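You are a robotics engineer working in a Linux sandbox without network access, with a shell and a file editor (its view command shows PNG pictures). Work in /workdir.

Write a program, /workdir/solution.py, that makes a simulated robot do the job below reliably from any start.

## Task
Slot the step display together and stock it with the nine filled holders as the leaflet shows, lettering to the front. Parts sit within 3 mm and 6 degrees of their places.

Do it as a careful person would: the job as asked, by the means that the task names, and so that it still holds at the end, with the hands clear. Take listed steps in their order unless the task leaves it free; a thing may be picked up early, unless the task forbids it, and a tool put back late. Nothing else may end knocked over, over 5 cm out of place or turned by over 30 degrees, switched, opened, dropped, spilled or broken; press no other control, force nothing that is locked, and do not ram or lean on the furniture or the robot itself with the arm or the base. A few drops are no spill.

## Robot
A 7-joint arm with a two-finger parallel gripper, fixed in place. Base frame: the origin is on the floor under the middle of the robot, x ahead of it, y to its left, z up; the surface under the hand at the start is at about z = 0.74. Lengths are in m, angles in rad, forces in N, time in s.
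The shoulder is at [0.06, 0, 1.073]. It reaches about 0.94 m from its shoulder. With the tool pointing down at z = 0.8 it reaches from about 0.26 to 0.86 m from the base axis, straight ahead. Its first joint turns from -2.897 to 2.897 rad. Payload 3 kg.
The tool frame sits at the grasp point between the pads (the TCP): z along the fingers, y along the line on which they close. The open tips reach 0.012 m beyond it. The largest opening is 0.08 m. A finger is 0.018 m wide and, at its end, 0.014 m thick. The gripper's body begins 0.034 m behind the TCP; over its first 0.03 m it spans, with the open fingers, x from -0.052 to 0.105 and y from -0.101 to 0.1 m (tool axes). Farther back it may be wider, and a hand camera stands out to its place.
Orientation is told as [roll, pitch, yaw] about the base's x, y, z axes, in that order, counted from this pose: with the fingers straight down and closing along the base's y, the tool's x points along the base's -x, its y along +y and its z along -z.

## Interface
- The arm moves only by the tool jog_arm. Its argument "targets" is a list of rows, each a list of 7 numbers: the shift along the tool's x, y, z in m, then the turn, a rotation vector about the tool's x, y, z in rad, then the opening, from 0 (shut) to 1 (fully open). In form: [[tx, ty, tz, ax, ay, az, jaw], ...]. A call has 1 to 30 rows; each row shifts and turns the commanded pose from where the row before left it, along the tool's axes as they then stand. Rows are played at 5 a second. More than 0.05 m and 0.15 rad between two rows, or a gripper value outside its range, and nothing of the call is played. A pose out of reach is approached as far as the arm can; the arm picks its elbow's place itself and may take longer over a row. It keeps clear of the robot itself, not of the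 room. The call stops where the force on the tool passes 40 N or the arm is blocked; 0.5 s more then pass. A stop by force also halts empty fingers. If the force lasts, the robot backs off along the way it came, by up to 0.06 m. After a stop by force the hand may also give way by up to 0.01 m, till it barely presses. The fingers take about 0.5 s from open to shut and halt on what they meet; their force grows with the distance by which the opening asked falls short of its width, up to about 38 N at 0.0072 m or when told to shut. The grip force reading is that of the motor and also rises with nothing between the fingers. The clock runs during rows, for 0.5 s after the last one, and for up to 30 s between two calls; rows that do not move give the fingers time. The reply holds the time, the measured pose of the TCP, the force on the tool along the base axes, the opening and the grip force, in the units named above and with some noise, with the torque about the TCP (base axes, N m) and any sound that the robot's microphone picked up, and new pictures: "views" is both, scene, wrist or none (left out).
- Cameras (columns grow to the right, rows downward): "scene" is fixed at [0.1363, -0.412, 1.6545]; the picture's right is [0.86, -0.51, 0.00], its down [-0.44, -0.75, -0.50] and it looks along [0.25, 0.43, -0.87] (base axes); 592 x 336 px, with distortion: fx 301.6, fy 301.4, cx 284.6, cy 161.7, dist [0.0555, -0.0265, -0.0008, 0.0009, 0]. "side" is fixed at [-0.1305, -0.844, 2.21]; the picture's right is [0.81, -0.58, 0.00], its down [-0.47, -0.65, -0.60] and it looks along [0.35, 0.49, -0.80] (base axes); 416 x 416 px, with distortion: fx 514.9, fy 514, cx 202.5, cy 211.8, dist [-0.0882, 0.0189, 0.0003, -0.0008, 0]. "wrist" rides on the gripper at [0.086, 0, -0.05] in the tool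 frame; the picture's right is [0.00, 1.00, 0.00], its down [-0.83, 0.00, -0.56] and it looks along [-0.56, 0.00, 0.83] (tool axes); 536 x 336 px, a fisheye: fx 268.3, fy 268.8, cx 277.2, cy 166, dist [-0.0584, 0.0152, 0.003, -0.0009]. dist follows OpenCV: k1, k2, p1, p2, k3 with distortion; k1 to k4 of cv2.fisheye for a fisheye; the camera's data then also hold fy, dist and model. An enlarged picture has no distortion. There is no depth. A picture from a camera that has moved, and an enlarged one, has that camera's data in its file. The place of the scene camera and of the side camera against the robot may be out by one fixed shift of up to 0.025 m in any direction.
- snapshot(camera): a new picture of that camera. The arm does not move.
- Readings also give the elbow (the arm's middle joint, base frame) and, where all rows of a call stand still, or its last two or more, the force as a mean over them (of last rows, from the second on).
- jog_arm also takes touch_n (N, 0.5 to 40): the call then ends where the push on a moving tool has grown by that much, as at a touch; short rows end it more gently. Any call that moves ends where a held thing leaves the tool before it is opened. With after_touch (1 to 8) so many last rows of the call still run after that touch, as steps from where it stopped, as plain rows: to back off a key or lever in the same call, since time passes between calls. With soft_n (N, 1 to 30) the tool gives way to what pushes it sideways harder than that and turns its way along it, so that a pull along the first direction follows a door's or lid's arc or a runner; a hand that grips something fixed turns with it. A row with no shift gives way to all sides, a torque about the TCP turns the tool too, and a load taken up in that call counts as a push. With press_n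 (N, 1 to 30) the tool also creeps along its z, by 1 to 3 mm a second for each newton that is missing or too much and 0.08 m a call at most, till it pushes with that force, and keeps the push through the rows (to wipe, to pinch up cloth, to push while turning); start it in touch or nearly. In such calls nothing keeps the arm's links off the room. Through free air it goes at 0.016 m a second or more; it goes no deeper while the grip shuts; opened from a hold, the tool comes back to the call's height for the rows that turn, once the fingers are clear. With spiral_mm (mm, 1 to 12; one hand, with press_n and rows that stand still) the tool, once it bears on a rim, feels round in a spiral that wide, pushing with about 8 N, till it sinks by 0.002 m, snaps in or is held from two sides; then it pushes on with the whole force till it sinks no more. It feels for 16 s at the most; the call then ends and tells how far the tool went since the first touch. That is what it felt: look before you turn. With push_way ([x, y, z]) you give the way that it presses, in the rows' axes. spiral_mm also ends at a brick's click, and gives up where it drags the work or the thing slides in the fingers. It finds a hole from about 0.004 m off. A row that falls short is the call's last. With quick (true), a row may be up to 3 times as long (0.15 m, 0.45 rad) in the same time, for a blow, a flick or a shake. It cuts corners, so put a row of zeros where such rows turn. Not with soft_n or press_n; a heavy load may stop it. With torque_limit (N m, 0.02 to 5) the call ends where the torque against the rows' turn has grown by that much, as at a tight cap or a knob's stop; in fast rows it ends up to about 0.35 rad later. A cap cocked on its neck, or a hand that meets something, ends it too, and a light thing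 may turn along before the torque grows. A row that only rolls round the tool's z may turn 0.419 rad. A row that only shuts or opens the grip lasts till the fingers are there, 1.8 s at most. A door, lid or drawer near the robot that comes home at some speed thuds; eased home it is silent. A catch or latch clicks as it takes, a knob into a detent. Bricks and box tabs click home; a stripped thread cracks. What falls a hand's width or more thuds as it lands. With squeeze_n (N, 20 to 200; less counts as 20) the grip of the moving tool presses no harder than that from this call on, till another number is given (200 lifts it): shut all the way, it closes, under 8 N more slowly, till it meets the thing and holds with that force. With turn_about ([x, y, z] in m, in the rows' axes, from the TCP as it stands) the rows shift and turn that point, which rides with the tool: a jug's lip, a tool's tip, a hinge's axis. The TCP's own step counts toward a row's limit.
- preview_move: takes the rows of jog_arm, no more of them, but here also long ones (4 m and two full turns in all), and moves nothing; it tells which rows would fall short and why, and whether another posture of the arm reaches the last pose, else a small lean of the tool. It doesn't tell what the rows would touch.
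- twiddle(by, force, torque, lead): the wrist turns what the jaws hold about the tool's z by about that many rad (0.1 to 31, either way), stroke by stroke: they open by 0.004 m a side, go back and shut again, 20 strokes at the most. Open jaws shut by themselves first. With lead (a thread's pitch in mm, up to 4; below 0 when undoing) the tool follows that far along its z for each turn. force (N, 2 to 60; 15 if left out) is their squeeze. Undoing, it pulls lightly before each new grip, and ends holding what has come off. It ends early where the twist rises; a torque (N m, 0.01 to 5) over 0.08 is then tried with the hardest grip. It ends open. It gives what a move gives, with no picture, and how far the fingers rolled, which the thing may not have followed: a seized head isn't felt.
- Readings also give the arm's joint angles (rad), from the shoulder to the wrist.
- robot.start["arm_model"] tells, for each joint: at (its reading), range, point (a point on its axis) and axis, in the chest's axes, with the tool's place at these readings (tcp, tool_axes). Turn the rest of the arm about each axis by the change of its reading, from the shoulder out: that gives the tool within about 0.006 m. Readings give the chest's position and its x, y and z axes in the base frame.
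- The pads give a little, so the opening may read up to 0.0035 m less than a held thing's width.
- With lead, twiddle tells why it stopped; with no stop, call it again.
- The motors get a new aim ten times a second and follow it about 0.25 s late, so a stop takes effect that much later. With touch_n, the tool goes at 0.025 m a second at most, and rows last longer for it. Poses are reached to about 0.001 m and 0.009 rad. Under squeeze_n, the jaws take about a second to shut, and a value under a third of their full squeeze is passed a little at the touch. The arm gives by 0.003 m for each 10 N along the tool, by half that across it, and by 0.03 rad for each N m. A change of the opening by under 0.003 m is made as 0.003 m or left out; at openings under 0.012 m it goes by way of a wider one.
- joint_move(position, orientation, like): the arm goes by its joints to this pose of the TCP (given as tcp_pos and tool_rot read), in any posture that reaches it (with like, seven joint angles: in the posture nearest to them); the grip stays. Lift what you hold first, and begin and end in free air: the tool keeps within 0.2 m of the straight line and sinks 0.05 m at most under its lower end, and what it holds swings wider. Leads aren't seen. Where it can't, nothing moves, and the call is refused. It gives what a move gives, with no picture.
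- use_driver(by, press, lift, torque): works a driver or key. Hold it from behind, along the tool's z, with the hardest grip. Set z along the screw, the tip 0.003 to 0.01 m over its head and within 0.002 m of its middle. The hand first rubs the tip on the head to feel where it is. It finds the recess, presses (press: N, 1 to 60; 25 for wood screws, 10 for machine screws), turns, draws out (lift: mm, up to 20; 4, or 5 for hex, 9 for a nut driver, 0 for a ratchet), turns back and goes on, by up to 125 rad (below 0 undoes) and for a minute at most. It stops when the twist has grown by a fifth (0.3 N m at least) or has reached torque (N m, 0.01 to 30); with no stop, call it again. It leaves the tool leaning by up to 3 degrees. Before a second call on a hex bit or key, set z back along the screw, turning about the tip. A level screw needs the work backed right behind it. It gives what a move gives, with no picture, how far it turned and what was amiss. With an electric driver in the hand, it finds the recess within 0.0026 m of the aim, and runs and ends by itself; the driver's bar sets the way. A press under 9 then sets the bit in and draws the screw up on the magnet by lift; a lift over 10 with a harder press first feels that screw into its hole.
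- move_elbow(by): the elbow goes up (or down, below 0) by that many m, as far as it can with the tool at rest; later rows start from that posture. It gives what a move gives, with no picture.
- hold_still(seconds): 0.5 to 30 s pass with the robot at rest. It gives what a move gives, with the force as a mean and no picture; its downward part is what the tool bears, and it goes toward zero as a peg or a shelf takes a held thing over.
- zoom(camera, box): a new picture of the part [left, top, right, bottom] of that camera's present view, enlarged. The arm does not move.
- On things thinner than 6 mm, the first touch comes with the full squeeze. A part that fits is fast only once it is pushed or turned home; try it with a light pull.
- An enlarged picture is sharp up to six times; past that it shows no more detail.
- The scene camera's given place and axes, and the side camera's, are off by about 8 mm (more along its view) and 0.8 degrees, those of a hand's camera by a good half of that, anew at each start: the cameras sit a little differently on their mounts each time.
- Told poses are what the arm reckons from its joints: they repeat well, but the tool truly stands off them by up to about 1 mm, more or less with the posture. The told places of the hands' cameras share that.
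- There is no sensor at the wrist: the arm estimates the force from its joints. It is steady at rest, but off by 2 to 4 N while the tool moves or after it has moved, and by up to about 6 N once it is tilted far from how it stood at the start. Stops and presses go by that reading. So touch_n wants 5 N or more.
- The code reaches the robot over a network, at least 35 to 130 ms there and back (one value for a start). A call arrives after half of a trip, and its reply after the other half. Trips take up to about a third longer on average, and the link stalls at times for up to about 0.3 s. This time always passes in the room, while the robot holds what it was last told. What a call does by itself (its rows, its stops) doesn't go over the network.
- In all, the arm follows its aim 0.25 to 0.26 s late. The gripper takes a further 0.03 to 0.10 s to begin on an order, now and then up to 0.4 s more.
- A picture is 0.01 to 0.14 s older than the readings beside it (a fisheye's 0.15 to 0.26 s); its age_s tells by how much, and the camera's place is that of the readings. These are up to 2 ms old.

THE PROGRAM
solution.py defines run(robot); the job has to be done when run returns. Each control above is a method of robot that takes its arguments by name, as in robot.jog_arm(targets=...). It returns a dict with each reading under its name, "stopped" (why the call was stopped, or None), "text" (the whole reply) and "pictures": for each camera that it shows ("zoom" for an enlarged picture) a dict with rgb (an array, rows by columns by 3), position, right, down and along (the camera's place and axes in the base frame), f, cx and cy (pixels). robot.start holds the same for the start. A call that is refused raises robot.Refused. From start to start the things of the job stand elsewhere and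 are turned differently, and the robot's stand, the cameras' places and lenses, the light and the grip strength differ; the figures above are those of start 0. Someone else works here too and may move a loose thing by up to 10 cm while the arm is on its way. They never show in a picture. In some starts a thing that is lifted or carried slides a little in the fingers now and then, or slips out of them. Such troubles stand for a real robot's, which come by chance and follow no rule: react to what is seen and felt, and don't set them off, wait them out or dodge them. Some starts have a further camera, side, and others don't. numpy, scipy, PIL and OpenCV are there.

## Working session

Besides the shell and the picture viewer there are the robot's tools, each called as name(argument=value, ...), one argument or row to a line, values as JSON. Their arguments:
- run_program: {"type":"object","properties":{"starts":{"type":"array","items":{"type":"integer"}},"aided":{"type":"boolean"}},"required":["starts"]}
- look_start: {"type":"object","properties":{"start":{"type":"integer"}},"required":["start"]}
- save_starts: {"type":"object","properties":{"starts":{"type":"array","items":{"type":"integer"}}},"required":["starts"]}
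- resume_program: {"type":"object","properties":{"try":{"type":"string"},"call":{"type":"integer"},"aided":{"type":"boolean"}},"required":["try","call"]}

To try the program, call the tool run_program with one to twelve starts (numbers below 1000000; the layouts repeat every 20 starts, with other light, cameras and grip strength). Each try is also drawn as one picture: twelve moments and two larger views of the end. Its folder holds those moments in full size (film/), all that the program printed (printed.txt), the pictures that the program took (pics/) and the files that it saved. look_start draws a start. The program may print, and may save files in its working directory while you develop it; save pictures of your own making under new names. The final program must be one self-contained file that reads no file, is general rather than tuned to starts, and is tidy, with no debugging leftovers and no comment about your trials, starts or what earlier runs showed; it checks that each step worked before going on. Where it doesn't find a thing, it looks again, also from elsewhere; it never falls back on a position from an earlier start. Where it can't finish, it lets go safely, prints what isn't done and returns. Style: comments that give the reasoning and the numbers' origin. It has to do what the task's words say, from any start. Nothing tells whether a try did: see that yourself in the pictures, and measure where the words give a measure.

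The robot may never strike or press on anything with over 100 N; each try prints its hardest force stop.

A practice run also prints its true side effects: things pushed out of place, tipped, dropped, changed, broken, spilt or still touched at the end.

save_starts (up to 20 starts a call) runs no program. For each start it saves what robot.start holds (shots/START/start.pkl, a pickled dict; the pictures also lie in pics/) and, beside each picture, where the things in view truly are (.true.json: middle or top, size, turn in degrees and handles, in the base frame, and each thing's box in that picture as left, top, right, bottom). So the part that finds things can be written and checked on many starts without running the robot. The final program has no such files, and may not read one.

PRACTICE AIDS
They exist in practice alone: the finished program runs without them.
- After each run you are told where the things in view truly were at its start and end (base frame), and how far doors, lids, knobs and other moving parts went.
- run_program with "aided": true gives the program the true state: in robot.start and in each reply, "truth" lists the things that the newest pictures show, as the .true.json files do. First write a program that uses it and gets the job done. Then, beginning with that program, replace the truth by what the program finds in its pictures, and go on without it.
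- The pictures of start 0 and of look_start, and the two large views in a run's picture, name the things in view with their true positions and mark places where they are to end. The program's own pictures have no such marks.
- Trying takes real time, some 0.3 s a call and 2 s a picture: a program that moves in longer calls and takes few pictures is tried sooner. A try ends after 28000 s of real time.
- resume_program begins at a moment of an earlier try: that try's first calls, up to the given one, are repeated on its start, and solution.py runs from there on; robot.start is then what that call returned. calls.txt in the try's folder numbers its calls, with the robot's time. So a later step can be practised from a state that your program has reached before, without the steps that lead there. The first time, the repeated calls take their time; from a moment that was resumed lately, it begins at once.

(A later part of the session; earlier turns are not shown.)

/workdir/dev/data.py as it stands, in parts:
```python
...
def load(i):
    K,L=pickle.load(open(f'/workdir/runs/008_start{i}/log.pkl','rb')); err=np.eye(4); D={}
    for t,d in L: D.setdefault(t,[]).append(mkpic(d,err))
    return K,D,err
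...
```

```bash
cd /workdir && cat src/h_job.py
```

```text
# --------------------------------------------------------------------- job


class Seat:
    """A place in the display, in the base's frame, and what belongs there."""

    def __init__(self, name, shape, colour, position):
        self.name, self.shape, self.colour, self.pose = name, shape, colour, pose(position)

    def hover(self, grip):
        """Where, from the seat, the part is held for a picture of both.

        A panel would hide its own slot, so it is held beside it, away from
        the camera. A shelf keeps off the next step, which is 1 behind it.
        """
        camera_side = np.sign((inverse(grip) @ MOUNT)[1, 3] + 0.2 * self.pose[1, 3])
        return pose((-8 * (self.shape is SHELF), -14 * camera_side * (self.shape is PANEL),
                     HANDLING[self.shape].depth + 10))

    def takes(self, part):
        return part.shape is self.shape and part.colour == self.colour


def leaflet_steps():
    """The leaflet's steps after the first, which is the base as it lies."""
    tiers = list(zip(("front", "middle", "back"), STEP_X, STEP_Z))
    panels = [Seat(f"{side} side panel", PANEL, "plain", (0, y, 0))
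              for side, y in (("right", -PANEL_Y), ("left", PANEL_Y))]
    # Rails go in from the front, so that the palm never hangs over a higher one.
    rails = [Seat(f"{tier} rail", RAIL, colour, (x + NOTCH_X, 0, z))
             for (tier, x, z), colour in zip(tiers, ("green", "plain", "plain"))]
    # So do the shelves: one that slips then lands on another, not on the bare steps.
    shelves = [Seat(f"{tier} shelf", SHELF, "plain", (x, 0, z + SHELF_THICKNESS)) for tier, x, z in tiers]
    rows = [[Seat(f"{colour} holder ({tier} {side})", HOLDER, colour, (x, y, z + SHELF_THICKNESS - POCKET_DEPTH))
             for side, y in zip(("right", "centre", "left"), POCKET_Y)]
            for (tier, x, z), colour in zip(tiers[::-1], ("yellow", "blue", "pink"))]
    return [panels, rails, shelves, *rows]


class Job(Rescuer):
    def __init__(self, robot):
        super().__init__(robot)
        self.steps = leaflet_steps()
        self.most = 0           # parts that have been home at one time

    def free_seats(self):
        """For each of the leaflet's unfinished steps, the seats still to fill."""
        filled = [part.seat for part in self.seated]
        return [seats for step in self.steps if (seats := [seat for seat in step if seat not in filled])]

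    def seats_for(self, part):
        """The seats into which a part may go now."""
        return [seat for seat in self.free_seats()[0] if seat.takes(part)]

    def to_come(self):
        """The parts that the display still lacks, as they will stand."""
        return [Part(seat.shape, self.base.pose @ seat.pose) for seats in self.free_seats() for seat in seats]

    def measure_seat(self, seat, picture):
        """The seat's pose, from the parts that it is cut into.

        Seat and held part are measured in one picture, so that the errors of
        the arm and of the camera's mount cancel.
        """
        if seat.shape is HOLDER:
            members = [part for part in self.seated if part.shape is SHELF and part.seat.pose[0, 3] == seat.pose[0, 3]]
        else:
            members = [part for part in self.seated if part.shape is PANEL and seat.shape is not PANEL]
            members += [self.base] * (seat.shape is not SHELF)
        found = self.fit_display(members, [picture], (3, 3, 0, 0, 0, 0), (1, 1, 0.3, 0.002, 0.002, 0.003),
                                 self.base.pose @ seat.pose)
        note("  seat", found.support, difference(self.base.pose @ seat.pose, found.pose @ seat.pose) * U)  #D
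        if found.support < GLIMPSED:
            raise Setback(f"the place of the {seat.name} isn't seen clearly")
        return found.pose @ seat.pose

    def sink(self, place, offset):
        """One try at lowering the held part into a place. Tells whether it got there.

        The margins grow with the depth: a rail's height in the fingers is the least sure.
        """
        arm, handling = self.arm, HANDLING[self.held.shape]
        depth = handling.depth
        arm.align(place @ pose((*offset, depth + 2.5)), handling.tolerance, self.grip)
        arm.rise((place - arm.tool @ self.grip)[2, 3] - max(0.7, 0.14 * depth - 0.5), step=1.5, touch_n=TOUCH_N)
        note(" sink", offset, difference(place, arm.tool @ self.grip) * U, arm.reply["force"])  #D
        if (arm.tool @ self.grip - place)[2, 3] < max(2.5, 0.27 * depth):
            # Caught at one end, a part would have given way in the fingers.
            self.look_at_load(place[:3, 3])
            proud = transform(inverse(place), self.held.corners) - self.held.shape.corners
            note("  proud", proud[:, 2].min(), proud[:, 2].max())  #D
            if proud[:, 2].max() < min(0.45 * depth + 0.5, 8):
                return True
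        arm.rise((place - arm.tool @ self.grip)[2, 3] + depth + 6, step=6)
        return False

    def insert(self, seat):
        handling, hover, nominal = HANDLING[seat.shape], seat.hover(self.grip), self.grip
        # A holder comes in low, from the front and from its free side.
        beside = [np.sign(seat.pose[1, 3] - part.seat.pose[1, 3]) for part in self.seated
                  if seat.takes(part) and abs(seat.pose[1, 3] - part.seat.pose[1, 3]) < 60]
        entry = pose((-8, 12 * sum(beside), 0)) @ hover if seat.shape is HOLDER else hover
        self.carry(self.base.pose @ seat.pose @ entry @ inverse(self.grip))
        before = self.base.pose @ inverse(self.grip)
        if not self.follow_display([self.look_at_load(self.base.corners)]):
            raise Setback("the display isn't where it was")
        place = self.base.pose @ seat.pose
        if norm(difference(nominal, self.grip)[3:]) > 0.25:
            raise Setback(f"the {seat.shape.name} has swung in the fingers")
        if abs(difference(before, self.base.pose @ inverse(self.grip))).max() > 2:
            self.carry(place @ entry @ inverse(self.grip))
        for offset in handling.offsets:
            self.lower(place @ hover @ inverse(self.grip))
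            place = self.measure_seat(seat, self.look_at_load(transform(place, seat.shape.corners)))
            if self.sink(place, offset):
                break
        else:
            raise Setback(f"the {seat.name} doesn't go in")
        part = self.let_go()
        part.pose, part.seat = self.base.pose @ seat.pose, seat
        self.withdraw()
        if not self.sits(part, [self.arm.look(part.corners)], place):
            self.lose(part)
            raise Setback(f"the {seat.name} doesn't seem to sit in its place")

    def sits(self, part, pictures, place):
        """Whether a part shows in its place, and no pose well beside that fits clearly better."""
        others = self.without(part)
        home = locate(Part(part.shape, place), pictures, others, (1.6, 1.6, 0, 0, 0, 0), (1, 1, 0.4, 0.004, 0.004, 0.03))
        found = locate(home, pictures, others, (4, 4, 8, 0, 0, 0), (3, 3, 3, 0.05, 0.05, 0.05))
        astray = norm(found.corners - home.corners).max() > 6 and found.support > home.support + 0.1
        note(" placed", part.shape.name, home.support, found.support, difference(place, home.pose) * U, norm(found.corners - home.corners).max())  #D
        return home.support > GLIMPSED and not astray

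    def inspect(self):
        """Check from two sides that the parts which nothing holds down still sit in their places."""
        target = transform(self.base.pose, (0, 0, 90))
        pictures = [self.view(target, 140, 270, heading(self.base.pose) + yaw, 0.1) for yaw in (0.9, -0.9)]
        self.follow_display(pictures)
        kinds = [step[0].shape for step in self.steps if any(part.seat in step for part in self.seated)]
        for part in self.seated:
            # A fallen part may hide one that is in its place.
            shown = sum(len(visible_edges(picture, part, self.parts)[0]) for picture in pictures)
            if part.shape is kinds[-1] and shown > 60 and not self.sits(part, pictures, part.pose):
                self.lose(part)

    def find_lost(self):
        """Look for each lost part where it was last seen, and then all round that."""
        while self.lost:
            last = self.lost[0]
            hints = [self.base.pose @ seat.pose for seat in self.free_seats()[0] if seat.shape is last.shape]
            for spot in [last.middle, *ring(last.middle, 190)[self.retry % 2::2]]:
                part = self.search(last, hints, spot, 0.35 * (self.retry % 3 - 1))
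                if part.support > SEEN:
                    break
            else:
                self.lost.append(self.lost.pop(0))
                raise Setback(f"a {last.shape.name} is nowhere to be seen")
            self.lost.pop(0)
            for seat in itertools.chain(*self.free_seats()):
                place = self.base.pose @ seat.pose
                if seat.takes(part) and norm(part.corners - transform(place, seat.shape.corners)).max() < 2.5:
                    part.pose, part.seat = place, seat
            self.parts.append(part)

    def take_stock(self):
        if self.mat is None:
            self.find_mat()
        pictures = self.overview(max(self.retry - 1, 0))
        if self.base is None or not (self.follow_display(pictures) or self.loose or self.seated):
            self.find_base(pictures)
        known = self.loose
        self.find_lost()
        # What has fallen may have pushed other parts, or knocked them over.
        for part in known:
            found = locate(part, pictures, self.parts, (6, 6, 0, 0, 0, 0.06), RESTING)
            note("  still", part.shape.name, found.support, norm(found.corners - part.corners).max())  #D
            if found.support < GLIMPSED:
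                self.lose(part)
            else:
                part.pose = found.pose
        if self.seated:
            self.inspect()
        self.find_lost()
        self.survey(pictures)

    def astray(self, part):
        """Whether a loose part lies tipped, or on another, or where the stocked display would shut it in."""
        if part.tilt > 0.05 or any(overlapping(part, other) and other.middle[2] < part.middle[2]
                                   for other in [self.base, *self.loose]):
            return True
        stocking = self.free_seats()[0][0].shape is HOLDER
        return stocking and not self.grasps(part, part.pose, self.without(part) + self.to_come())

    def room_for(self, part):
        """How high a part may be put down and what it must keep clear of: the next to go in may lie anywhere."""
        if part.shape is not HOLDER and self.seats_for(part):
            return self.floor + 20, []
        return self.floor + RACK_HEIGHT + 1, self.to_come()

    def rescue(self, part, keep_clear=()):
        """Bring a part that lies astray one move nearer to its place. Tells whether a way was found."""
        arm, others, (highest, obstacles) = self.arm, self.without(part), self.room_for(part)
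        room = highest, [*obstacles, *keep_clear]
        if part.colour == "green":
            self.face_lettering_forward(part)
        holds = (hold for hold in self.holds(part, others) if arm.reaches(*hold.via))
        holds = list(itertools.islice(holds, 12))
        # Panels and rails don't stand well alone, so they go straight in if the hand has room there.
        for hold, seat in itertools.product(holds, self.seats_for(part)[:{PANEL: 2, RAIL: 1}.get(part.shape, 0)]):
            grip, width = hold.last
            tools = [self.base.pose @ seat.pose @ place @ inverse(grip) for place in (np.eye(4), seat.hover(grip))]
            if (hold.stands and strain(raised(tools[0], 40)) < 0.9
                    and all(hand_fits(tool, width + SPARE, others, 2) for tool in tools)
                    and arm.reaches(*hold.via, raised(tools[0], 60), tools[0])):
                note("== RESCUE to", seat.name, hold.width, lean(hold.tool), lean(tools[0]))  #D
                self.take_up(part, hold)
                self.insert(seat)
                return True
        for hold in holds:
            if self.resting_place(part, *hold.last, room, hold.via) is not None:
                note("== RESCUE", part.shape.name, hold.width, hold.stands, lean(hold.tool), hold.tool[2, 1], inverse(hold.grip)[:3, 3])  #D
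                self.take_up(part, hold)
                self.put_down(room)
                return True
        note("!! no rescue", part.shape.name, len(holds))  #D
        elbow_room = Part(ELBOW_ROOM, pose(part.middle, (0, 0, heading(self.mat))))
        return not keep_clear and any(self.rescue(other, [elbow_room])
                                      for other in self.blockers(part) if not self.seats_for(other))

    def advance(self, seats):
        """Put one part into one of the seats, or first clear up a part that lies astray."""
        shape = seats[0].shape
        # The nearest go first and so make room; but the right slot is the
        # easier to reach, so it gets the panel that is harder to.
        wanted = sorted(filter(seats[0].takes, self.loose),
                        key=lambda part: norm(part.middle - self.base.middle), reverse=shape is PANEL)
        for parts in (sorted(filter(self.astray, self.loose), key=lambda part: -part.middle[2]), wanted):
            for part in filter(seats[0].takes, parts):
                place = self.base.pose @ seats[0].pose
                if part.colour == "green" and self.grasps(part, part.pose, self.without(part)):
                    self.face_lettering_forward(part)
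                if shape is SHELF and not self.grasps(part, place, self.without(part)):
                    part.pose = part.pose @ HALF_TURN
                for grasp in self.grasps(part, place, self.without(part)):
                    if part.tilt > 0.05 and not self.arm.reaches(*(backed_off(part.pose @ grasp, by) for by in (80, 0))):
                        continue
                    # A row of holders fills towards the camera, which so sees the free pocket.
                    seat = seats[-1 if shape is HOLDER and (grasp @ MOUNT)[1, 3] < 0 else 0]
                    note("==", seat.name, self.arm.reply["time_s"])  #D
                    self.pick(part, grasp, HANDLING[shape].width)
                    self.look_at_load()
                    self.arm.rise(RACK_HEIGHT + 12, step=8)
                    return self.insert(seat)
            if any(map(self.rescue, parts)):
                return self.find_lost()
        if seats[0].colour != seats[-1].colour:
            # A name board that has fallen between the other rails goes in after them.
            return self.advance(seats[1:])
        raise Setback(f"no part for the {seats[0].name} is in sight and in reach")

    def build(self):
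        while steps := self.free_seats():
            count = len(self.seated)
            # Each part that lies astray may take two moves to clear up.
            for _ in range(14):
                self.advance(steps[0])
                if len(self.seated) > count:
                    break
            else:
                raise Setback(f"the {steps[0][0].name} can't be brought upright")
            if len(self.seated) > self.most:
                self.retry, self.most = 0, len(self.seated)
        self.inspect()
        if self.lost:
            raise Setback("a holder has left its place")

    def free_hand(self):
        """After a setback: put down what is still held, note where a part has fallen, and draw back."""
        arm = self.arm
        if self.holding() and (arm.wound_up or "out of reach" in arm.reply["text"] and self.retry > 1):
            self.draw_back()
        arm.settle()
        if self.holding():
            self.put_down(self.room_for(self.held))
        elif self.held:
            part, self.held = self.held, None
            part.pose = arm.tool @ self.grip
            self.lose(part)
        self.draw_back()

    def work(self):
        """Go on until it is done, or until six tries in a row have brought no further part home."""
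        while self.retry < 9:
            try:
                if self.retry:
                    self.free_hand()
                if self.retry < 7:
                    self.take_stock()
                    self.build()
                return
            except (Setback, self.robot.Refused) as reason:
                print("Setback:", reason)
                note("!! SETBACK", reason)  #D
                self.retry += 1


def run(robot):
    job = Job(robot)
    job.work()
    undone = [seat.name for seats in job.free_seats() for seat in seats]
    print("Not done: " + ", ".join(undone) if undone else "Done.")
```

```bash
cd /workdir && for s in 36 46 47 48 49 50; do echo "## $s"; dev/sum 026 $s; done
```

```text
## 36
p13 !! draw back [0.5 0 -0.3 2.4 -0.1 0.3 -2.9];
 D rail;p43 S 0.8 [-180 5.3 -4.4|-0.8 0 0.4] ;p46 !! no rescue rail 0;p47 !! no rescue rail 0;p57 Rto 4;
 D rail;p72 S 0.8 [-94 4.0 1.8|-0.2 0 0.9] ;p75 R 1 T;p86 S 0.7 [-144 -170 46|0 0 1.0] ;p87 R 1 T;p98 S 0.7 [-143 -169 46|0 0 1.0] ;p99 R 1 T;p110 S 0.7 [-143 -169 46|0 0 1.0] ;p111 R 1 T;p122 S 0.7 [-144 -169 45|0 0 1.0] ;p123 R 1 T;p134 S 0.7 [-143 -169 46|0 0 1.0] ;p135 R 1 T;p146 S 0.7 [-144 -169 46|0 0 1.0] ;p147 R 1 T;
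## 46

 D rail;p43 S 0.8 [-82 0 20|0.7 0.1 0.6] ;p46 Rto 26;
 D rail;p68 S 0.8 [-91 -2.4 20|-0.7 -0.2 0.6] ;p70 Rto 26;p72 ! the rail isn't held as it should be;p88 S 0.7 [-112 40 8.1|0 0 1.0] ;p98 S 0.8 [-130 46 -4.6|0.9 0 0.4] ;p105 !! no rescue rail 0;p105 !! no rescue rail 0;p105 Rto 4;p117 ! the middle rail doesn't go in;p135 S 0.6 [-70 0.7 24|0.3 0 0.9] ;p138 R 4 T;p138 !! draw back [0.8 0 0.2 2.5 0 0.7 -3.1];p149 S 0.7 [97 238 12|-0.2 -0.1 0.9] ;p150 R 4 T;p161 S 0.7 [118 232 7.6|-0.9 -0.1 -0.2] ;p162 Rto 26;p164 ! the display isn't where it was;
## 47
p13 !! draw back [0.8 0 0.2 2.5 0 0.3 -3.0];
 D panel;p37 S 0.8 [-40 137 39|0 0 1.0] ;
 D rail;p63 S 0.8 [-124 -3.6 8.5|0 0 1.0] ;p67 Rto 4;
 D rail;p91 S 0.9 [-90 -2.6 13|0 0 1.0] ;p93 !! no rescue rail 0;p99 !! no rescue rail 0;p99 ! no part for the back rail is in sight and in reach;p107 ! no part for the back rail is in sight and in reach;
## 48
p13 !! draw back [0.8 0 0 2.4 0 0.3 -3.0];
 D rail;p42 S 0.7 [-128 -0.1 0.7|0 0 1.0] ;p44 !! no rescue rail 0;p44 !! no rescue rail 0;p45 ! the fingers don't get round the rail;p59 S 0.9 [-165 0.1 0.7|0 0 1.0] ;p62 ! the fingers don't get round the rail;p78 S 0.9 [-165 0.3 0.8|0 0 1.0] ;p81 ! the fingers don't get round the rail;p97 S 0.9 [-166 0.1 0.9|0 0 1.0] ;p100 ! the fingers don't get round the rail;p116 S 0.8 [-165 0 1.2|0 0 1.0] ;
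## 49

 D panel;p31 S 0.7 [-10 46 51|0 0 1.0] ;
 D rail;p62 S 0.7 [-134 -0.2 9.1|-0.2 0 0.9] ;p65 Rto 4;
 D rail;p86 S 0.7 [-122 -2.8 -0.6|-0.9 0 0.1] ;p88 Rto 26;p91 levered 3.5;
## 50
p13 !! draw back [0.6 0 0.3 2.3 0 0.3 -3.0];
 D rail;p42 S 0.7 [-202 0.4 2.6|0 0 1.0] ;
 D rail;p67 S 0.7 [-40 -4.1 46|-0.5 0 0.8] ;
 D rail;p92 S 0.7 [-117 -1.5 -3.2|0.9 0 0.2] ;p94 !! no rescue rail 0;p94 R 1 T;p105 S 0.6 [-74 -177 46|0 0 1.0] ;p105 !! no rescue rail 0;p105 R 1 T;p116 S 0.7 [-154 -177 47|0 0 1.0] ;p116 R 1 T;p123 S 0.5 [-46 -258 46|0 0 1.0] ;p124 !! draw back [1.8 0.7 -1.4 2.0 0.7 1.0 0.9];p127 S 0.6 [-47 -257 47|0 0 1.0] ;p127 R 1 T;p138 S 0.7 [-74 -177 46|0 0 1.0] ;p138 R 1 T;p149 S 0.7 [-156 -177 47|0 0 1.0] ;p149 R 1 T;p160 S 0.7 [-46 -258 46|0 0 1.0] ;p160 R 1 T;p171 S 0.7 [-73 -177 46|0 0 1.0] ;p171 R 1 T;
```

```bash
cd /workdir && for s in 51 52 53 55 60 61; do echo "## $s"; dev/sum 026 $s; done
```

```text
## 51
p13 !! draw back [0.7 0 0 2.2 0 0.3 -3.0];
 D panel;p31 S 0.7 [-17 143 39|0 0 1.0] ;
 D rail;p60 S 0.8 [-101 3.7 -3.1|-0.8 0 0.5] ;p63 !! no rescue rail 0;p64 !! no rescue rail 0;p81 R 26 T;p82 ! the held thing left the tool;p96 S 0.8 [-149 -30 -9.6|-1.0 0 0] ;p99 R 26 T;p100 ! the rail isn't where it was seen;p114 S 0.7 [-148 14 -9.4|-1.0 0 0] ;p117 R 26 T;p120 levered 3.9;p131 S 0.7 [-143 -31 1.4|0 0 1.0] ;p133 !! draw back [0.8 0.4 0 2.1 0 0.7 -3.1];
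 D rail;p151 S 0.8 [-160 -1.3 11|0 0 1.0] ;
## 52
p13 !! draw back [0.2 0 0.5 2.4 0 0.3 -3.1];
 D rail;p42 S 0.7 [-108 2.8 -10|1.0 0 0] ;p45 !! no rescue rail 0;p45 !! draw back [0.5 0.2 0.2 2.3 -0.1 0.6 -2.9];p46 !! no rescue rail 0;p46 !! draw back [1.0 0.2 -0.2 2.3 0.1 0.6 -3.1];p47 !! draw back [1.0 0.2 -0.2 2.3 0.1 0.6 -3.1];p54 !! draw back [0.4 0.3 0.4 2.3 -0.1 0.6 -2.9];p55 !! draw back [1.0 0.2 -0.2 2.3 0.1 0.6 -3.1];p56 !! draw back [1.0 0.2 -0.2 2.3 0.1 0.6 -3.1];
 D rail;p72 S 0.8 [32 1.0 91|0.7 0 0.6] ;p74 Rto 26;p83 ! no part for the front rail is in sight and in reach;p92 !! draw back [0.5 0.3 0.3 2.3 -0.1 0.6 -2.9];p93 ! no part for the front rail is in sight and in reach;p93 !! draw back [1.0 0.2 -0.2 2.3 0.1 0.6 -3.1];p102 !! draw back [0.5 0.2 0.2 2.3 -0.1 0.6 -3.0];p103 !! draw back [1.0 0.2 -0.2 2.3 0.1 0.6 -3.1];p114 !! draw back [0.3 0.3 0.4 2.3 -0.2 0.6 -2.9];p115 !! draw back [1.0 0.2 -0.2 2.3 0.1 0.6 -3.1];p126 !! draw back [0.4 0.3 0.4 2.3 -0.1 0.6 -2.9];p127 !! draw back [1.0 0.2 -0.2 2.3 0.1 0.6 -3.1];
## 53
p13 !! draw back [0.9 -0.2 0.1 2.7 0 0.2 -3.0];
 D panel;p31 S 0.7 [-8.2 38 51|0 0 1.0] ;
 D rail;p60 S 0.7 [-105 -2.4 -9.9|1.0 0 0] ;p63 !! no rescue rail 0;p63 !! draw back [0.9 0.1 0.1 2.6 0 0.5 -2.8];p64 !! no rescue rail 0;p64 !! draw back [1.4 0.1 -0.3 2.6 0.1 0.5 -2.9];p65 !! draw back [1.4 0.1 -0.3 2.6 0.1 0.5 -2.9];p82 ! no part for the front rail is in sight and in reach;p91 !! draw back [0.9 0.1 0.1 2.6 0 0.5 -2.8];p92 ! no part for the front rail is in sight and in reach;p92 !! draw back [1.3 0.1 -0.3 2.6 0.1 0.5 -2.9];p101 !! draw back [0.9 0.1 0.1 2.6 0 0.5 -2.8];p102 !! draw back [1.4 0.1 -0.3 2.6 0.1 0.5 -2.9];p113 !! draw back [1.0 0.1 0 2.6 0 0.5 -2.9];p114 !! draw back [1.4 0.1 -0.3 2.6 0.1 0.5 -2.9];p125 !! draw back [1.0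 0.1 0 2.6 0 0.5 -2.9];p126 !! draw back [1.4 0.1 -0.3 2.6 0.1 0.5 -2.9];
## 55
p13 !! draw back [0.6 0.1 0.2 2.2 -0.1 0.3 -3.0];
 D rail;p43 S 0.8 [-192 -4.3 -2.6|1.0 0 0] ;p46 !! no rescue rail 0;p46 !! draw back [0.7 0.2 0.1 2.4 0 0.6 -3.0];p47 !! no rescue rail 0;p47 !! draw back [1.2 0.2 -0.2 2.4 0.1 0.6 -3.1];p48 !! draw back [1.2 0.2 -0.2 2.4 0.1 0.6 -3.1];p55 !! draw back [0.3 0.2 0.5 2.4 -0.1 0.6 -2.9];p56 !! draw back [1.2 0.2 -0.2 2.4 0.1 0.6 -3.1];p57 !! draw back [1.2 0.2 -0.3 2.4 0.1 0.6 -3.1];
 D rail;p73 S 0.7 [-109 -4.7 -5.7|-0.9 0 -0.3] ;p76 !! draw back [0.5 0.2 0.3 2.4 -0.1 0.6 -3.0];p77 !! draw back [1.2 0.2 -0.2 2.4 0.1 0.6 -3.1];p78 ! no part for the back rail is in sight and in reach;p78 !! draw back [1.2 0.2 -0.2 2.4 0.1 0.6 -3.1];p87 !! draw back [0.5 0.2 0.3 2.4 -0.1 0.6 -3.0];p88 !! draw back [1.2 0.2 -0.2 2.4 0.1 0.6 -3.1];p89 ! no part for the back rail is in sight and in reach;p89 !! draw back [1.2 0.2 -0.2 2.4 0.1 0.6 -3.1];p100 R 1 T;p100 !! draw back [0.4 0.2 0.5 2.4 -0.1 0.6 -2.9];p103 !! draw back [0.5 0.1 0 2.4 0 0.3 -3.4];p111 S 0.8 [-144 -179 46|0 0 1.0] ;p112 R 1 T;p112 !! draw back [0.5 0.2 0.4 2.4 -0.1 0.6 -2.9];p123 S 0.8 [-144 -178 46|0 0 1.0] ;p124 R 1 T;p124 !! draw back [0.9 0.2 0 2.4 0 0.6 -3.1];p127 !! draw back [1.0 0.2 -0.4 2.2 0.1 0.8 -3.4];p135 S 0.8 [-144 -171 46|0 0 1.0] ;p136 R 1 T;p136 !! draw back [0.5 0.2 0.4 2.4 -0.1 0.6 -3.0];
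## 60

 D panel;p29 S 0.7 [73 261 39|0 0.1 1.0] ;p29 Rto 56;p30 ! the held thing left the tool;p44 S 0.8 [-2.7 -3.6 3.1|0 1.0 0] ;p44 R 56 F;p55 S 0.8 [-40 15 3.1|0 1.0 0] ;p55 Rto 56;
 D rail;p84 S 0.8 [-177 2.5 1.2|0 0 1.0] ;p87 !! no rescue rail 0;p94 !! no rescue rail 0;p94 ! no part for the back rail is in sight and in reach;p103 ! no part for the back rail is in sight and in reach;
## 61
p13 !! draw back [0.5 0.1 0.5 2.2 -0.2 0.4 -2.9];
 D rail;p42 S 0.7 [-107 -24 -9.8|1.0 0 0] ;p45 !! no rescue rail 0;p46 !! no rescue rail 0;
 D rail;p72 S 0.7 [-50 0.5 40|0.9 0 0.1] ;p74 R 1 T;p85 S 0.6 [-54 -177 46|0 0 1.0] ;p85 R 1 T;p96 S 0.6 [-54 -177 46|0 0 1.0] ;p96 R 1 T;p99 !! draw back [0.3 0.4 0.4 2.0 -0.2 0.7 -2.9];p107 S 0.6 [-64 -177 46|0 0 1.0] ;p107 Rto 26;p119 ! the back rail doesn't go in;p135 S 0.8 [-119 108 10|0 0 1.0] ;p137 Rto 4;p143 R 1 T;p154 S 0.7 [-148 -208 46|0 0 1.0] ;p155 R 1 T;p158 !! draw back [0.6 0.3 0 2.0 0 0.6 -3.1];p166 S 0.6 [-59 -201 46|0 0 1.0] ;
```

```bash
cd /workdir && cat src/b_shapes.py && python3 -c "
import pickle
s=pickle.load(open('shots/0/start.pkl','rb'))
m=s['arm_model']
print([ (j['range']) for j in m['joints']] if 'joints' in m else m)
"; cat dev/exp3.py dev/plan.py
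```

```text
# ------------------------------------------------------------------- parts
# The kit's sizes, measured in calibrated pictures. In each part's own frame
# z is up and x points to the back of the finished display.

MAT_Z = 746.0           # the table at about 740 plus the mat; the base refines it
MAT_SIZE = (330.0, 790.0)
BASE_THICKNESS = 12.0
PANEL_Y = 93.0          # slots, rail notches and shelf slots, from the middle
STEP_X = (-56.0, 0.0, 56.0)
STEP_Z = (30.0, 58.0, 86.0)
NOTCH_X = -19.0         # a rail's notch, from the middle of its step
POCKET_Y = (-58.0, 0.0, 58.0)
POCKET_DEPTH = 4.5
SHELF_THICKNESS = 9.0
HEADER_X = 16.0         # the plane of a holder's header card
HOLDER_BODY, HOLDER_HEIGHT = 74.0, 116.0
CHAMFER = 0.9
RACK_HEIGHT = 8.0


def box(x, y, z):
    return np.array([sorted(x), sorted(y), sorted(z)], float).T


def corners_of(block):
    return np.array(list(itertools.product(*block.T)))


def around(middle, width):
    return middle - width / 2, middle + width / 2


def carve(blocks, holes):
    """The boxes that are left of the blocks once the holes are cut."""
    for hole in holes:
        pieces = []
        for block in blocks:
            if (hole[0] >= block[1]).any() or (hole[1] <= block[0]).any():
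                pieces.append(block)
                continue
            rest = block.copy()
            for axis, side in itertools.product(range(3), range(2)):
                if rest[0, axis] < hole[side, axis] < rest[1, axis]:
                    pieces.append(rest.copy())
                    pieces[-1][1 - side, axis] = rest[side, axis] = hole[side, axis]
        blocks = pieces
    return blocks


def box_edges(block, spacing):
    """Points along each edge of a box, clear of its corners, and their axis."""
    for axis in range(3):
        length = block[1, axis] - block[0, axis]
        if length < 3:
            continue
        others = [other for other in range(3) if other != axis]
        along = np.linspace(block[0, axis] + 1.4, block[1, axis] - 1.4,
                            max(int(length / spacing), 3))
        for corner in set(itertools.product(*block[:, others].T)):
            points = np.empty((len(along), 3))
            points[:, axis], points[:, others] = along, corner
            yield points, axis


def outline(boxes):
    """Points about 6 apart on the edges of boxes, for tests of clearance."""
    edges = [points for block in boxes for points, _ in box_edges(block, 6.0) if len(points) > 3]
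    return np.vstack([*map(corners_of, boxes), *edges])


def inside(points, boxes, margin=0.0):
    points = points[..., None, :]
    return ((points > boxes[:, 0] - margin) & (points < boxes[:, 1] + margin)).all(axis=-1).any(axis=-1)


class Shape:
    """A solid made of boxes, with points on the edges that a camera can see.

    outward points diagonally out of the solid at each such edge. A print is
    a flat box whose outline shows. chamfered(points, axis) picks the edges
    that show as two lines.
    """

    def __init__(self, name, boxes, symmetric, prints=(), chamfered=None, spacing=3.0):
        self.name, self.boxes, self.symmetric = name, np.array(boxes), symmetric
        self.corners = corners_of(np.array([self.boxes[:, 0].min(axis=0), self.boxes[:, 1].max(axis=0)]))
        self.middle, self.outline = self.corners.mean(axis=0), outline(self.boxes)
        found = []
        for points, axis in (edge for block in boxes for edge in box_edges(block, spacing)):
            diagonals = np.insert([[1, 1], [1, -1], [-1, 1], [-1, -1]], axis, 0, axis=1)
            filled = inside(points[:, None] + 0.02 * diagonals, self.boxes)
            # An inner corner belongs to two boxes, so each gives half of its points.
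            hollow = points[filled.sum(axis=1) == 3][::2]
            found.append((hollow, axis, 0 * hollow))
            convex = filled.sum(axis=1) == 1
            points, outward = points[convex], -diagonals[filled[convex].argmax(axis=1)]
            if len(points) and chamfered and chamfered(points[0], axis):
                found += [(points - CHAMFER * outward * side, axis, outward)
                          for side in np.delete(np.eye(3), axis, axis=0)]
            else:
                found.append((points, axis, outward))
        found += [(points, axis, 0 * points)
                  for block in prints for points, axis in box_edges(block, spacing)]
        self.points = np.vstack([points for points, _, _ in found])
        self.tangents = np.vstack([0 * points + np.eye(3)[axis] for points, axis, _ in found])
        self.outward = np.vstack([outward for _, _, outward in found])


def joined(placed):
    """One shape from several, each given with its offset."""
    whole = copy.copy(placed[0][0])
    for name, share in (("boxes", 1), ("points", 1), ("corners", 1), ("tangents", 0), ("outward", 0)):
        setattr(whole, name, np.concatenate([getattr(shape, name) + share * offset for shape, offset in placed]))
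    return whole


def end_slots(length, z):
    return [box(around(0, length), around(y, 6.7), z) for y in (-PANEL_Y, PANEL_Y)]


def panel_shape():
    ply = around(0, 6)
    steps = list(zip(STEP_X, STEP_Z))
    blocks = [box(around(x, 56), ply, (0, z)) for x, z in steps]
    notches = [box(around(x + NOTCH_X, 4.7), ply, (z - 13, z)) for x, z in steps]
    tabs = [box(around(x, 20), ply, (z, z + 8.5)) for x, z in steps]
    tabs.append(box(around(0, 140), ply, (-8, 0)))
    # Tabs and notches have lead-ins; the steps' own corners are square.
    return Shape("side panel", carve(blocks, notches) + tabs, False, spacing=2.0,
                 chamfered=lambda point, axis: axis == 1 and abs(point[0]) not in (28, 84))


def holder_shape():
    width = around(0, 51)
    sleeve = carve([box((-16.5, 16.5), width, (0, HOLDER_BODY))],
                   [box((-15.5, 15.5), width, (0.8, HOLDER_BODY - 0.8))])
    header = box(around(HEADER_X, 1), width, (HOLDER_BODY, 100))
    shape = Shape("holder", sleeve + [header], False, prints=HOLDER_PRINTS, spacing=2.0)
    # The header ends in a scalloped crown: it hides things but has no straight edge.
    straight = shape.points[:, 2] != 100
    for name in ("points", "tangents", "outward"):
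        setattr(shape, name, getattr(shape, name)[straight])
    crown = [box(around(HEADER_X, 1), around(0, span), (100, top))
             for span, top in ((46, 105), (33, 111), (13, HOLDER_HEIGHT))]
    shape.boxes = np.vstack([shape.boxes, crown, [box((-12, 12), (-21, 21), (1, 73))]])  # the bottle
    shape.corners[shape.corners[:, 2] > 0, 2] = HOLDER_HEIGHT
    shape.middle, shape.outline = shape.corners.mean(axis=0), outline(shape.boxes)
    return shape


# The coloured fields on a holder's top, front and header.
HOLDER_PRINTS = [box((-12.1, 12.1), (-22, 22), (74.1, 74.1)),
                 box((-16.55, -16.55), (-22, 22), (3, 71)),
                 box((15.45, 15.45), (-22, 22), (74.1, 105.4))]
HOLDER_BACK = [box((16.55, 16.55), (-24, 24), z) for z in ((0, HOLDER_BODY), (HOLDER_BODY, 100))]
RAIL_FACES = [box((-1.5, 1.5), (-90, 90), (0.1, 0.1))] + [box((x, x), (-90, 90), (-26, 0)) for x in (-2.1, 2.1)]
# Origins: the middle of the top face, but a panel's shoulder and a holder's foot.
BASE = Shape("base", carve([box((-92, 92), (-112, 112), (-BASE_THICKNESS, 0))],
                           end_slots(140.7, (-9, 0))), True)
RAIL = Shape("rail", carve([box((-2, 2), (-104, 104), (-26, 0))], end_slots(4, (-26, -13))), True,
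             chamfered=lambda point, axis: axis == 0 and abs(point[1]) < 104)
SHELF = Shape("shelf", carve([box((-27, 27), (-106, 106), (-SHELF_THICKNESS, 0))],
                             end_slots(20.7, (-SHELF_THICKNESS, 0))
                             + [box((-17.5, 17.5), around(y, 53), (-POCKET_DEPTH, 0))
                                for y in POCKET_Y]), True)
PANEL, HOLDER = panel_shape(), holder_shape()
# Panels and rails come standing between small blocks, shelves lying on battens.
RACKS = {PANEL: Shape("panel rack", [box(around(x, 16), around(y, 6), (0, RACK_HEIGHT))
                                     for x in (-52, 52) for y in (-6.3, 6.3)], True),
         RAIL: Shape("rail rack", [box(around(x, 6), around(y, 16), (0, RACK_HEIGHT))
                                   for x in (-5.3, 5.3) for y in (-52, 52)], True),
         SHELF: Shape("battens", [box((-18, 18), around(y, 8), (0, RACK_HEIGHT)) for y in (-29, 29)], True)}
MAT = Shape("mat", [box(*(around(0, side) for side in MAT_SIZE), (-6, 0))], True)
# In the mat's frame: the leaflet leans back by 30 degrees somewhere behind the mat.
LEAFLET = Shape("leaflet", [box((187 + z / 2, 400), (-280, 280), (z, z + 10)) for z in range(0, 260, 10)], False)

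# What the palm may sweep round a part that it takes.
ELBOW_ROOM = Shape("elbow room", [box((-110, 110), (-110, 110), (0, 20))], True)


class Part:
    def __init__(self, shape, where, support=0.0):
        self.shape, self.pose, self.support = shape, where, support
        self.colour = None
        self.seat = None    # its place in the base's frame, once it sits there

    @property
    def corners(self):
        return transform(self.pose, self.shape.corners)

    @property
    def middle(self):
        return self.corners.mean(axis=0)

    @property
    def tilt(self):
        return np.arccos(np.clip(self.pose[2, 2], -1, 1))


class Relief:
    """How high the parts, widened by a margin, reach over each spot of the table."""

    CELL, HALF = 2.0, 600

    def __init__(self, parts, floor, margin=0.0):
        heights = np.full((2 * self.HALF, 2 * self.HALF), floor, np.float32)
        blocks = [transform(part.pose, corners_of(block)) for part in parts for block in part.shape.boxes]
        for corners in sorted(blocks, key=lambda corners: corners[:, 2].max()):
            cv2.fillConvexPoly(heights, cv2.convexHull(self.cells(corners)), corners[:, 2].max())
        width = 2 * round(margin / self.CELL) + 1
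        self.heights = cv2.dilate(heights, cv2.getStructuringElement(cv2.MORPH_ELLIPSE, (width, width)))

    def cells(self, points):
        return np.clip(points[..., :2] / self.CELL + self.HALF + 0.5, 0, 2 * self.HALF - 1).astype(np.int32)

    def gaps(self, points):
        """How far each point is above it."""
        cells = self.cells(points)
        return points[..., 2] - self.heights[cells[..., 1], cells[..., 0]]


# In the tool frame: the hand camera with its stalk, and the arm's last two links.
BEHIND_LENS = [box((-52, 105), (-25, 25), (-110, -34)), box((-60, 60), (-60, 60), (-220, -100)),
               box((-80, 80), (-80, 80), (-280, -150))]


def hand_boxes(gap):
    """Finger tips, finger roots and palm in the tool frame."""
    half = gap / 2
    fingers = [block for side in (-1, 1) for block in (
        box((-9, 9), (side * half, side * (half + 14)), (-9, 12)),
        box((-10, 10), (side * (half + 6), side * (half + 21)), (-20, -6)),
        box((-11, 11), (side * (half + 10), side * (half + 28)), (-34, -20)))]
    return np.array(fingers + [box((-22, 22), (-101, 101), (-100, -34))])


{'at': [0.69988, -0.41661, 0.01065, 2.50507, 0.00506, 1.05261, 0.70686], 'range': [[-2.86234, 2.86234], [-1.72788, 1.72788], [-2.86234, 2.86234], [0.10472, 3.03687], [-2.86234, 2.86234], [-0.57596, 3.12414], [-3.64774, 2.07694]], 'point': [[0.06, 0.0, 0.0], [0.06, 0.0, 0.0], [-0.0378, -0.0824, 0.289], [0.0193, -0.0331, 0.3224], [0.3038, 0.2105, 0.204], [0.3038, 0.2105, 0.204], [0.3707, 0.2677, 0.0971]], 'axis': [[0.0, 0.0, 1.0], [-0.6441, 0.765, 0.0], [-0.3096, -0.2606, 0.9145], [-0.6514, 0.7587, -0.0043], [0.6607, 0.5645, -0.4949], [-0.6496, 0.7603, 0.0001], [0.0003, 0.0004, -1.0]], 'slides': [False, False, False, False, False, False, False], 'tcp': [0.3708, 0.2677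, -0.0029], 'tool_axes': [[-1.0, -0.0001, -0.0003], [-0.0001, 1.0, 0.0004], [0.0003, 0.0004, -1.0]]}
# forced drops: the fingers open at a random point of a carry
_PLAN = dict(panel=1, rail=2, shelf=0, holder=0); _STOP = 5; _FLAT = 0.6
_carry = Bench.carry; _RNG = []; _DONE = {}
def _drop_carry(self, goal):
    import sys
    if not _RNG: _RNG.append(np.random.default_rng(int(self.robot.start['pictures']['wrist']['rgb'].sum()) + _SEED))
    rng = _RNG[0]; kind = self.held.shape.name.split()[-1]
    left = KIT[self.held.shape] - sum(p.shape is self.held.shape for p in self.seated)
    todo = _PLAN[kind] - len(_DONE.setdefault(kind, set()))
    if sys._getframe(1).f_code.co_name != 'insert' or len(self.seated) in _DONE[kind] or rng.random() >= todo / left:
        return _carry(self, goal)
    _DONE[kind].add(len(self.seated)); arm = self.arm
    def go(*way, **k):
        del arm.go
        n = max(int(rng.random() * len(way)), 1); way = list(way[:n + 2])
        if kind == 'rail' and rng.random() < _FLAT: way += [way[-1] @ pose(turn=(rng.choice([-.3, .3]), 0, 0))] * 4
        way = arm.way(way, 20); rows = arm.rows(way)
        for r in rows[-2:]: r[-1] = (arm.gap + 7) / 80
        for i in range(len(rows) % 30 - 30, len(rows), 30):
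            if i + 30 > 0: arm.reply = self.robot.jog_arm(targets=rows[max(i, 0):i + 30])
        arm.settled = False; note('== DROP', kind, n, transform(inverse(self.base.pose) @ arm.tool @ self.grip, self.held.shape.middle))
        arm.set_opening(0)
        raise Setback('forced')
    arm.go = go
    _carry(self, goal)
Bench.carry = _drop_carry
_search = Bench.search
def _search2(self, last, hints, spot, turn):
    if _N[0] > _CALLS: raise _Enough()
    shape = last.shape; part = _search(self, last, hints, spot, turn)
    if _TRUTH:
        names = {SHELF: ('shelf',), PANEL: ('panel',), RAIL: ('rail', 'board'), HOLDER: ('holder',)}[shape]
        ts = [t for t in _TRUTH[-1][1] if any(n in t['name'] for n in names) and not any(p.shape is shape and norm(p.middle - 1000 * np.array(t['centre'])) < 6 for p in self.parts)]
        note(' TRUE', [(t['name'][:14], 1000 * np.array(t['centre']) - part.middle, t['tilt']) for t in ts])
    return part
Bench.search = _search2
_fs = Job.free_seats
class _Enough(Exception): pass
_adv = Job.advance
def _advance(self, seats):
    if len(self.seated) >= _STOP or _N[0] > _CALLS or self.retry > 4: raise _Enough()
    return _adv(self, seats)
Job.advance = _advance
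def _run(robot):
    global print
    import builtins; print = lambda *a: None; job = Job(robot)
    try: job.work()
    except _Enough: pass
    finally: print = builtins.print
    print('seated', len(job.seated)); note('END seated', len(job.seated))
_SEED = 2; _PLAN = dict(panel=1, rail=2, shelf=0, holder=0); _STOP = 5; _CALLS = 800
_run3 = _run
def _run(robot):
    global _STOP
    k = int(robot.start['pictures']['wrist']['rgb'].sum()) % 2
    if k == 0: _PLAN.update(panel=0, rail=3)
    _run3(robot)
```

```bash
cd /workdir && grep -n -A400 "RESCUE to middle rail 4" runs/026_start46/log.txt | grep -v "align\|preview" | cut -c1-170 | head -60; ls runs/026_start46 runs/026_start46/film
```

```text
286:c465 p105 f447 == RESCUE to middle rail 4 0.15 0.15
287-c471 p106 f448  pick 0.92 [0.47 -2.12 0.08 0.06 -0.00 0.56]
290-c473 p106 f448  down [0.14 0.43 -0.74 -4.10 -7.68 5.75] [-0.90 1.50 0.60]
291-c474 p106 f448  shut 3.20 35.90 [-1.20 1.30 1.00]
292-c475 p106 f448   carry 14 130.87
293-c478 p107 f450   grip 0.79 [0.01 -0.16 -0.04 0.93 0.37 -3.60] 3.20 
294-c478 p107 f451   display 8 0.66 [0.35 0.52 -0.14 -4.04 -0.94 0.67]
295-c481 p108 f453   grip 0.81 [0.00 0.05 -0.01 0.16 0.42 -0.70] 3.20 
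296-c481 p108 f454   seat 0.61 [0.21 0.46 0.25 -3.90 0.06 -0.70]
300-c484 p108 f454  sink [0 0] [-0.18 0.68 12.60 -0.79 0.77 1.97] [0.80 1.70 2.30]
301-c488 p109 f456   grip 0.81 [0.01 -0.00 -0.06 0.02 0.71 -0.15] 3.20 
302-c488 p109 f457   seat 0.62 [0.15 0.50 0.32 -4.15 0.06 0.62]
306-c491 p109 f457  sink [0 0] [0.26 0.53 12.42 -3.57 -0.33 -0.04] [-1.60 1.20 1.60]
307-c495 p110 f459   grip 0.80 [0.00 0.02 -0.02 -0.04 0.45 0.13] 3.20 
308-c495 p110 f460   seat 0.61 [0.28 0.33 0.39 -3.93 0.53 0.02]
315-c501 p110 f460  sink [0.00 0.70] [-0.33 0.44 12.61 0.64 2.76 -1.05] [0.30 1.30 1.70]
316-c505 p111 f462   grip 0.82 [0.00 -0.02 -0.03 0.06 0.50 -0.25] 3.20 
317-c505 p111 f463   seat 0.62 [0.01 0.48 0.52 -3.60 -1.15 0.18]
322-c509 p111 f463  sink [0.00 -0.70] [-0.08 -0.99 12.27 -0.89 0.43 -2.23] [0.00 0.90 1.10]
323-c513 p112 f465   grip 0.82 [0.01 -0.02 -0.05 -0.02 0.66 0.06] 3.20 
324-c513 p112 f466   seat 0.63 [0.02 0.53 0.38 -2.84 -1.07 -0.90]
327-c515 p112 f466  sink [0.70 0.00] [1.42 -0.45 24.12 3.26 2.00 -0.20] [-1.30 1.90 0.90]
328-c519 p113 f468   grip 0.82 [0.01 0.01 -0.04 -0.07 0.67 0.24] 3.20 
329-c519 p113 f469   seat 0.64 [0.02 0.30 0.38 -1.94 -0.44 -0.54]
334-c523 p113 f469  sink [-0.70 0.00] [-0.20 1.02 15.06 -1.26 -5.12 -0.60] [0.00 1.90 0.60]
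335-c527 p114 f471   grip 0.82 [-0.01 -0.06 0.07 0.15 -0.00 -0.52] 3.20 
336-c527 p114 f472   seat 0.62 [0.03 0.38 0.49 -2.68 -0.52 -0.78]
339-c529 p114 f472  sink [0.00 1.40] [0.07 0.78 14.69 2.61 2.27 -0.60] [-0.70 2.40 1.40]
340-c533 p115 f474   grip 0.81 [-0.02 0.03 0.10 -0.01 -0.04 0.08] 3.20 
341-c533 p115 f475   seat 0.62 [0.12 0.49 0.32 -3.44 -1.27 -0.03]
346-c537 p115 f475  sink [0.00 -1.40] [-0.05 -1.05 8.34 -6.82 -5.58 -1.49] [0.30 1.30 2.70]
347-c541 p116 f477   grip 0.78 [-0.03 0.01 0.16 0.32 -1.39 -1.18] 3.20 
348-c541 p116 f478   seat 0.66 [0.16 0.20 0.31 -0.08 -0.72 0.65]
352-c544 p116 f478  sink [1.40 0.00] [1.73 -0.16 18.72 -2.80 -1.33 4.79] [0.30 1.20 1.00]
353-c548 p117 f480   grip 0.78 [-0.02 -0.04 0.13 0.33 -1.39 -1.18] 3.20 
354-c548 p117 f481   seat 0.62 [0.27 0.12 0.15 -0.57 0.11 -0.21]
361-c554 p117 f481  sink [-1.40 0.00] [-0.97 -0.21 14.28 5.79 1.43 6.00] [0.40 2.90 1.90]
362-c555 p117 f481 !! SETBACK the middle rail doesn't go in
363-c557 p118 f483   grip 0.83 [-0.01 0.06 0.09 -0.42 -0.22 1.70] 3.20 
365-c558 p118 f483   carry 12 131.29
366-c561 p119 f485   grip 0.84 [-0.01 -0.02 0.04 -0.23 0.00 1.00] 3.20 
368-c563 p119 f485  set down True [0.12 -0.42 -0.90 -1.66 -1.66 -7.13] [-0.20 0.20 -0.60]
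369-c595 p127 f486   display 8 0.57 [-0.03 -0.05 0.55 -2.68 3.09 -1.51]
370-c607 p131 f499   fallen [0.20 0.20 0.20 0.20 0.20 0.20 0.19 0.19 0.19 0.19] [0.23 0.11 0.22 0.54 0.67 0.55 0.51 0.51 0.35 0.52 0.60 0.21 0.50]
371-c607 p131 f514  SEARCH rail green 0.72 [-70.82 0.60 24.13] [0.33 -0.07 0.94] [271.22 383.08 780.94]
372-c619 p135 f527   fallen [0.32 0.32 0.30 0.29 0.29 0.29 0.29 0.29 0.29 0.29] [0.62 0.10 0.14 -0.15 -0.42 0.08 -0.36 0.04 -0.07 -0.14 -0.42 -0.03 0.18]
373-c619 p135 f542  SEARCH rail green 0.66 [-70.01 0.72 24.24] [0.39 -0.07 0.92] [271.51 383.84 781.04]
374-c619 p135 f542  TRUE [[name board [-3.51 -4.84 -0.04] 4] [notched rail [-74.51 -24.84 -24.04] 67]]
375-c619 p135 f543   still shelf 0.88 0.50
376-c619 p135 f544   still shelf 0.75 0.32
377-c619 p135 f545   still shelf 0.85 0.40
378-c619 p135 f546   still holder 0.74 0.38
379-c619 p135 f547   still holder 0.72 0.29
380-c619 p135 f548   still holder 0.70 0.46
381-c619 p135 f549   still holder 0.69 0.24
382-c619 p135 f550   still holder 0.72 0.53
383-c619 p135 f551   still holder 0.71 0.36
384-c619 p135 f552   still holder 0.71 0.59
385-c619 p135 f553   still holder 0.68 0.44
386-c619 p135 f554   still holder 0.74 0.62
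runs/026_start46:
calls.txt
film
film.png
log.pkl
log.txt
pics
printed.txt
solution.py

runs/026_start46/film:
00_0s.png
01_45s.png
02_109s.png
03_159s.png
04_237s.png
05_391s.png
06_487s.png
07_699s.png
08_990s.png
09_1238s.png
10_1481s.png
11_1648s.png
```

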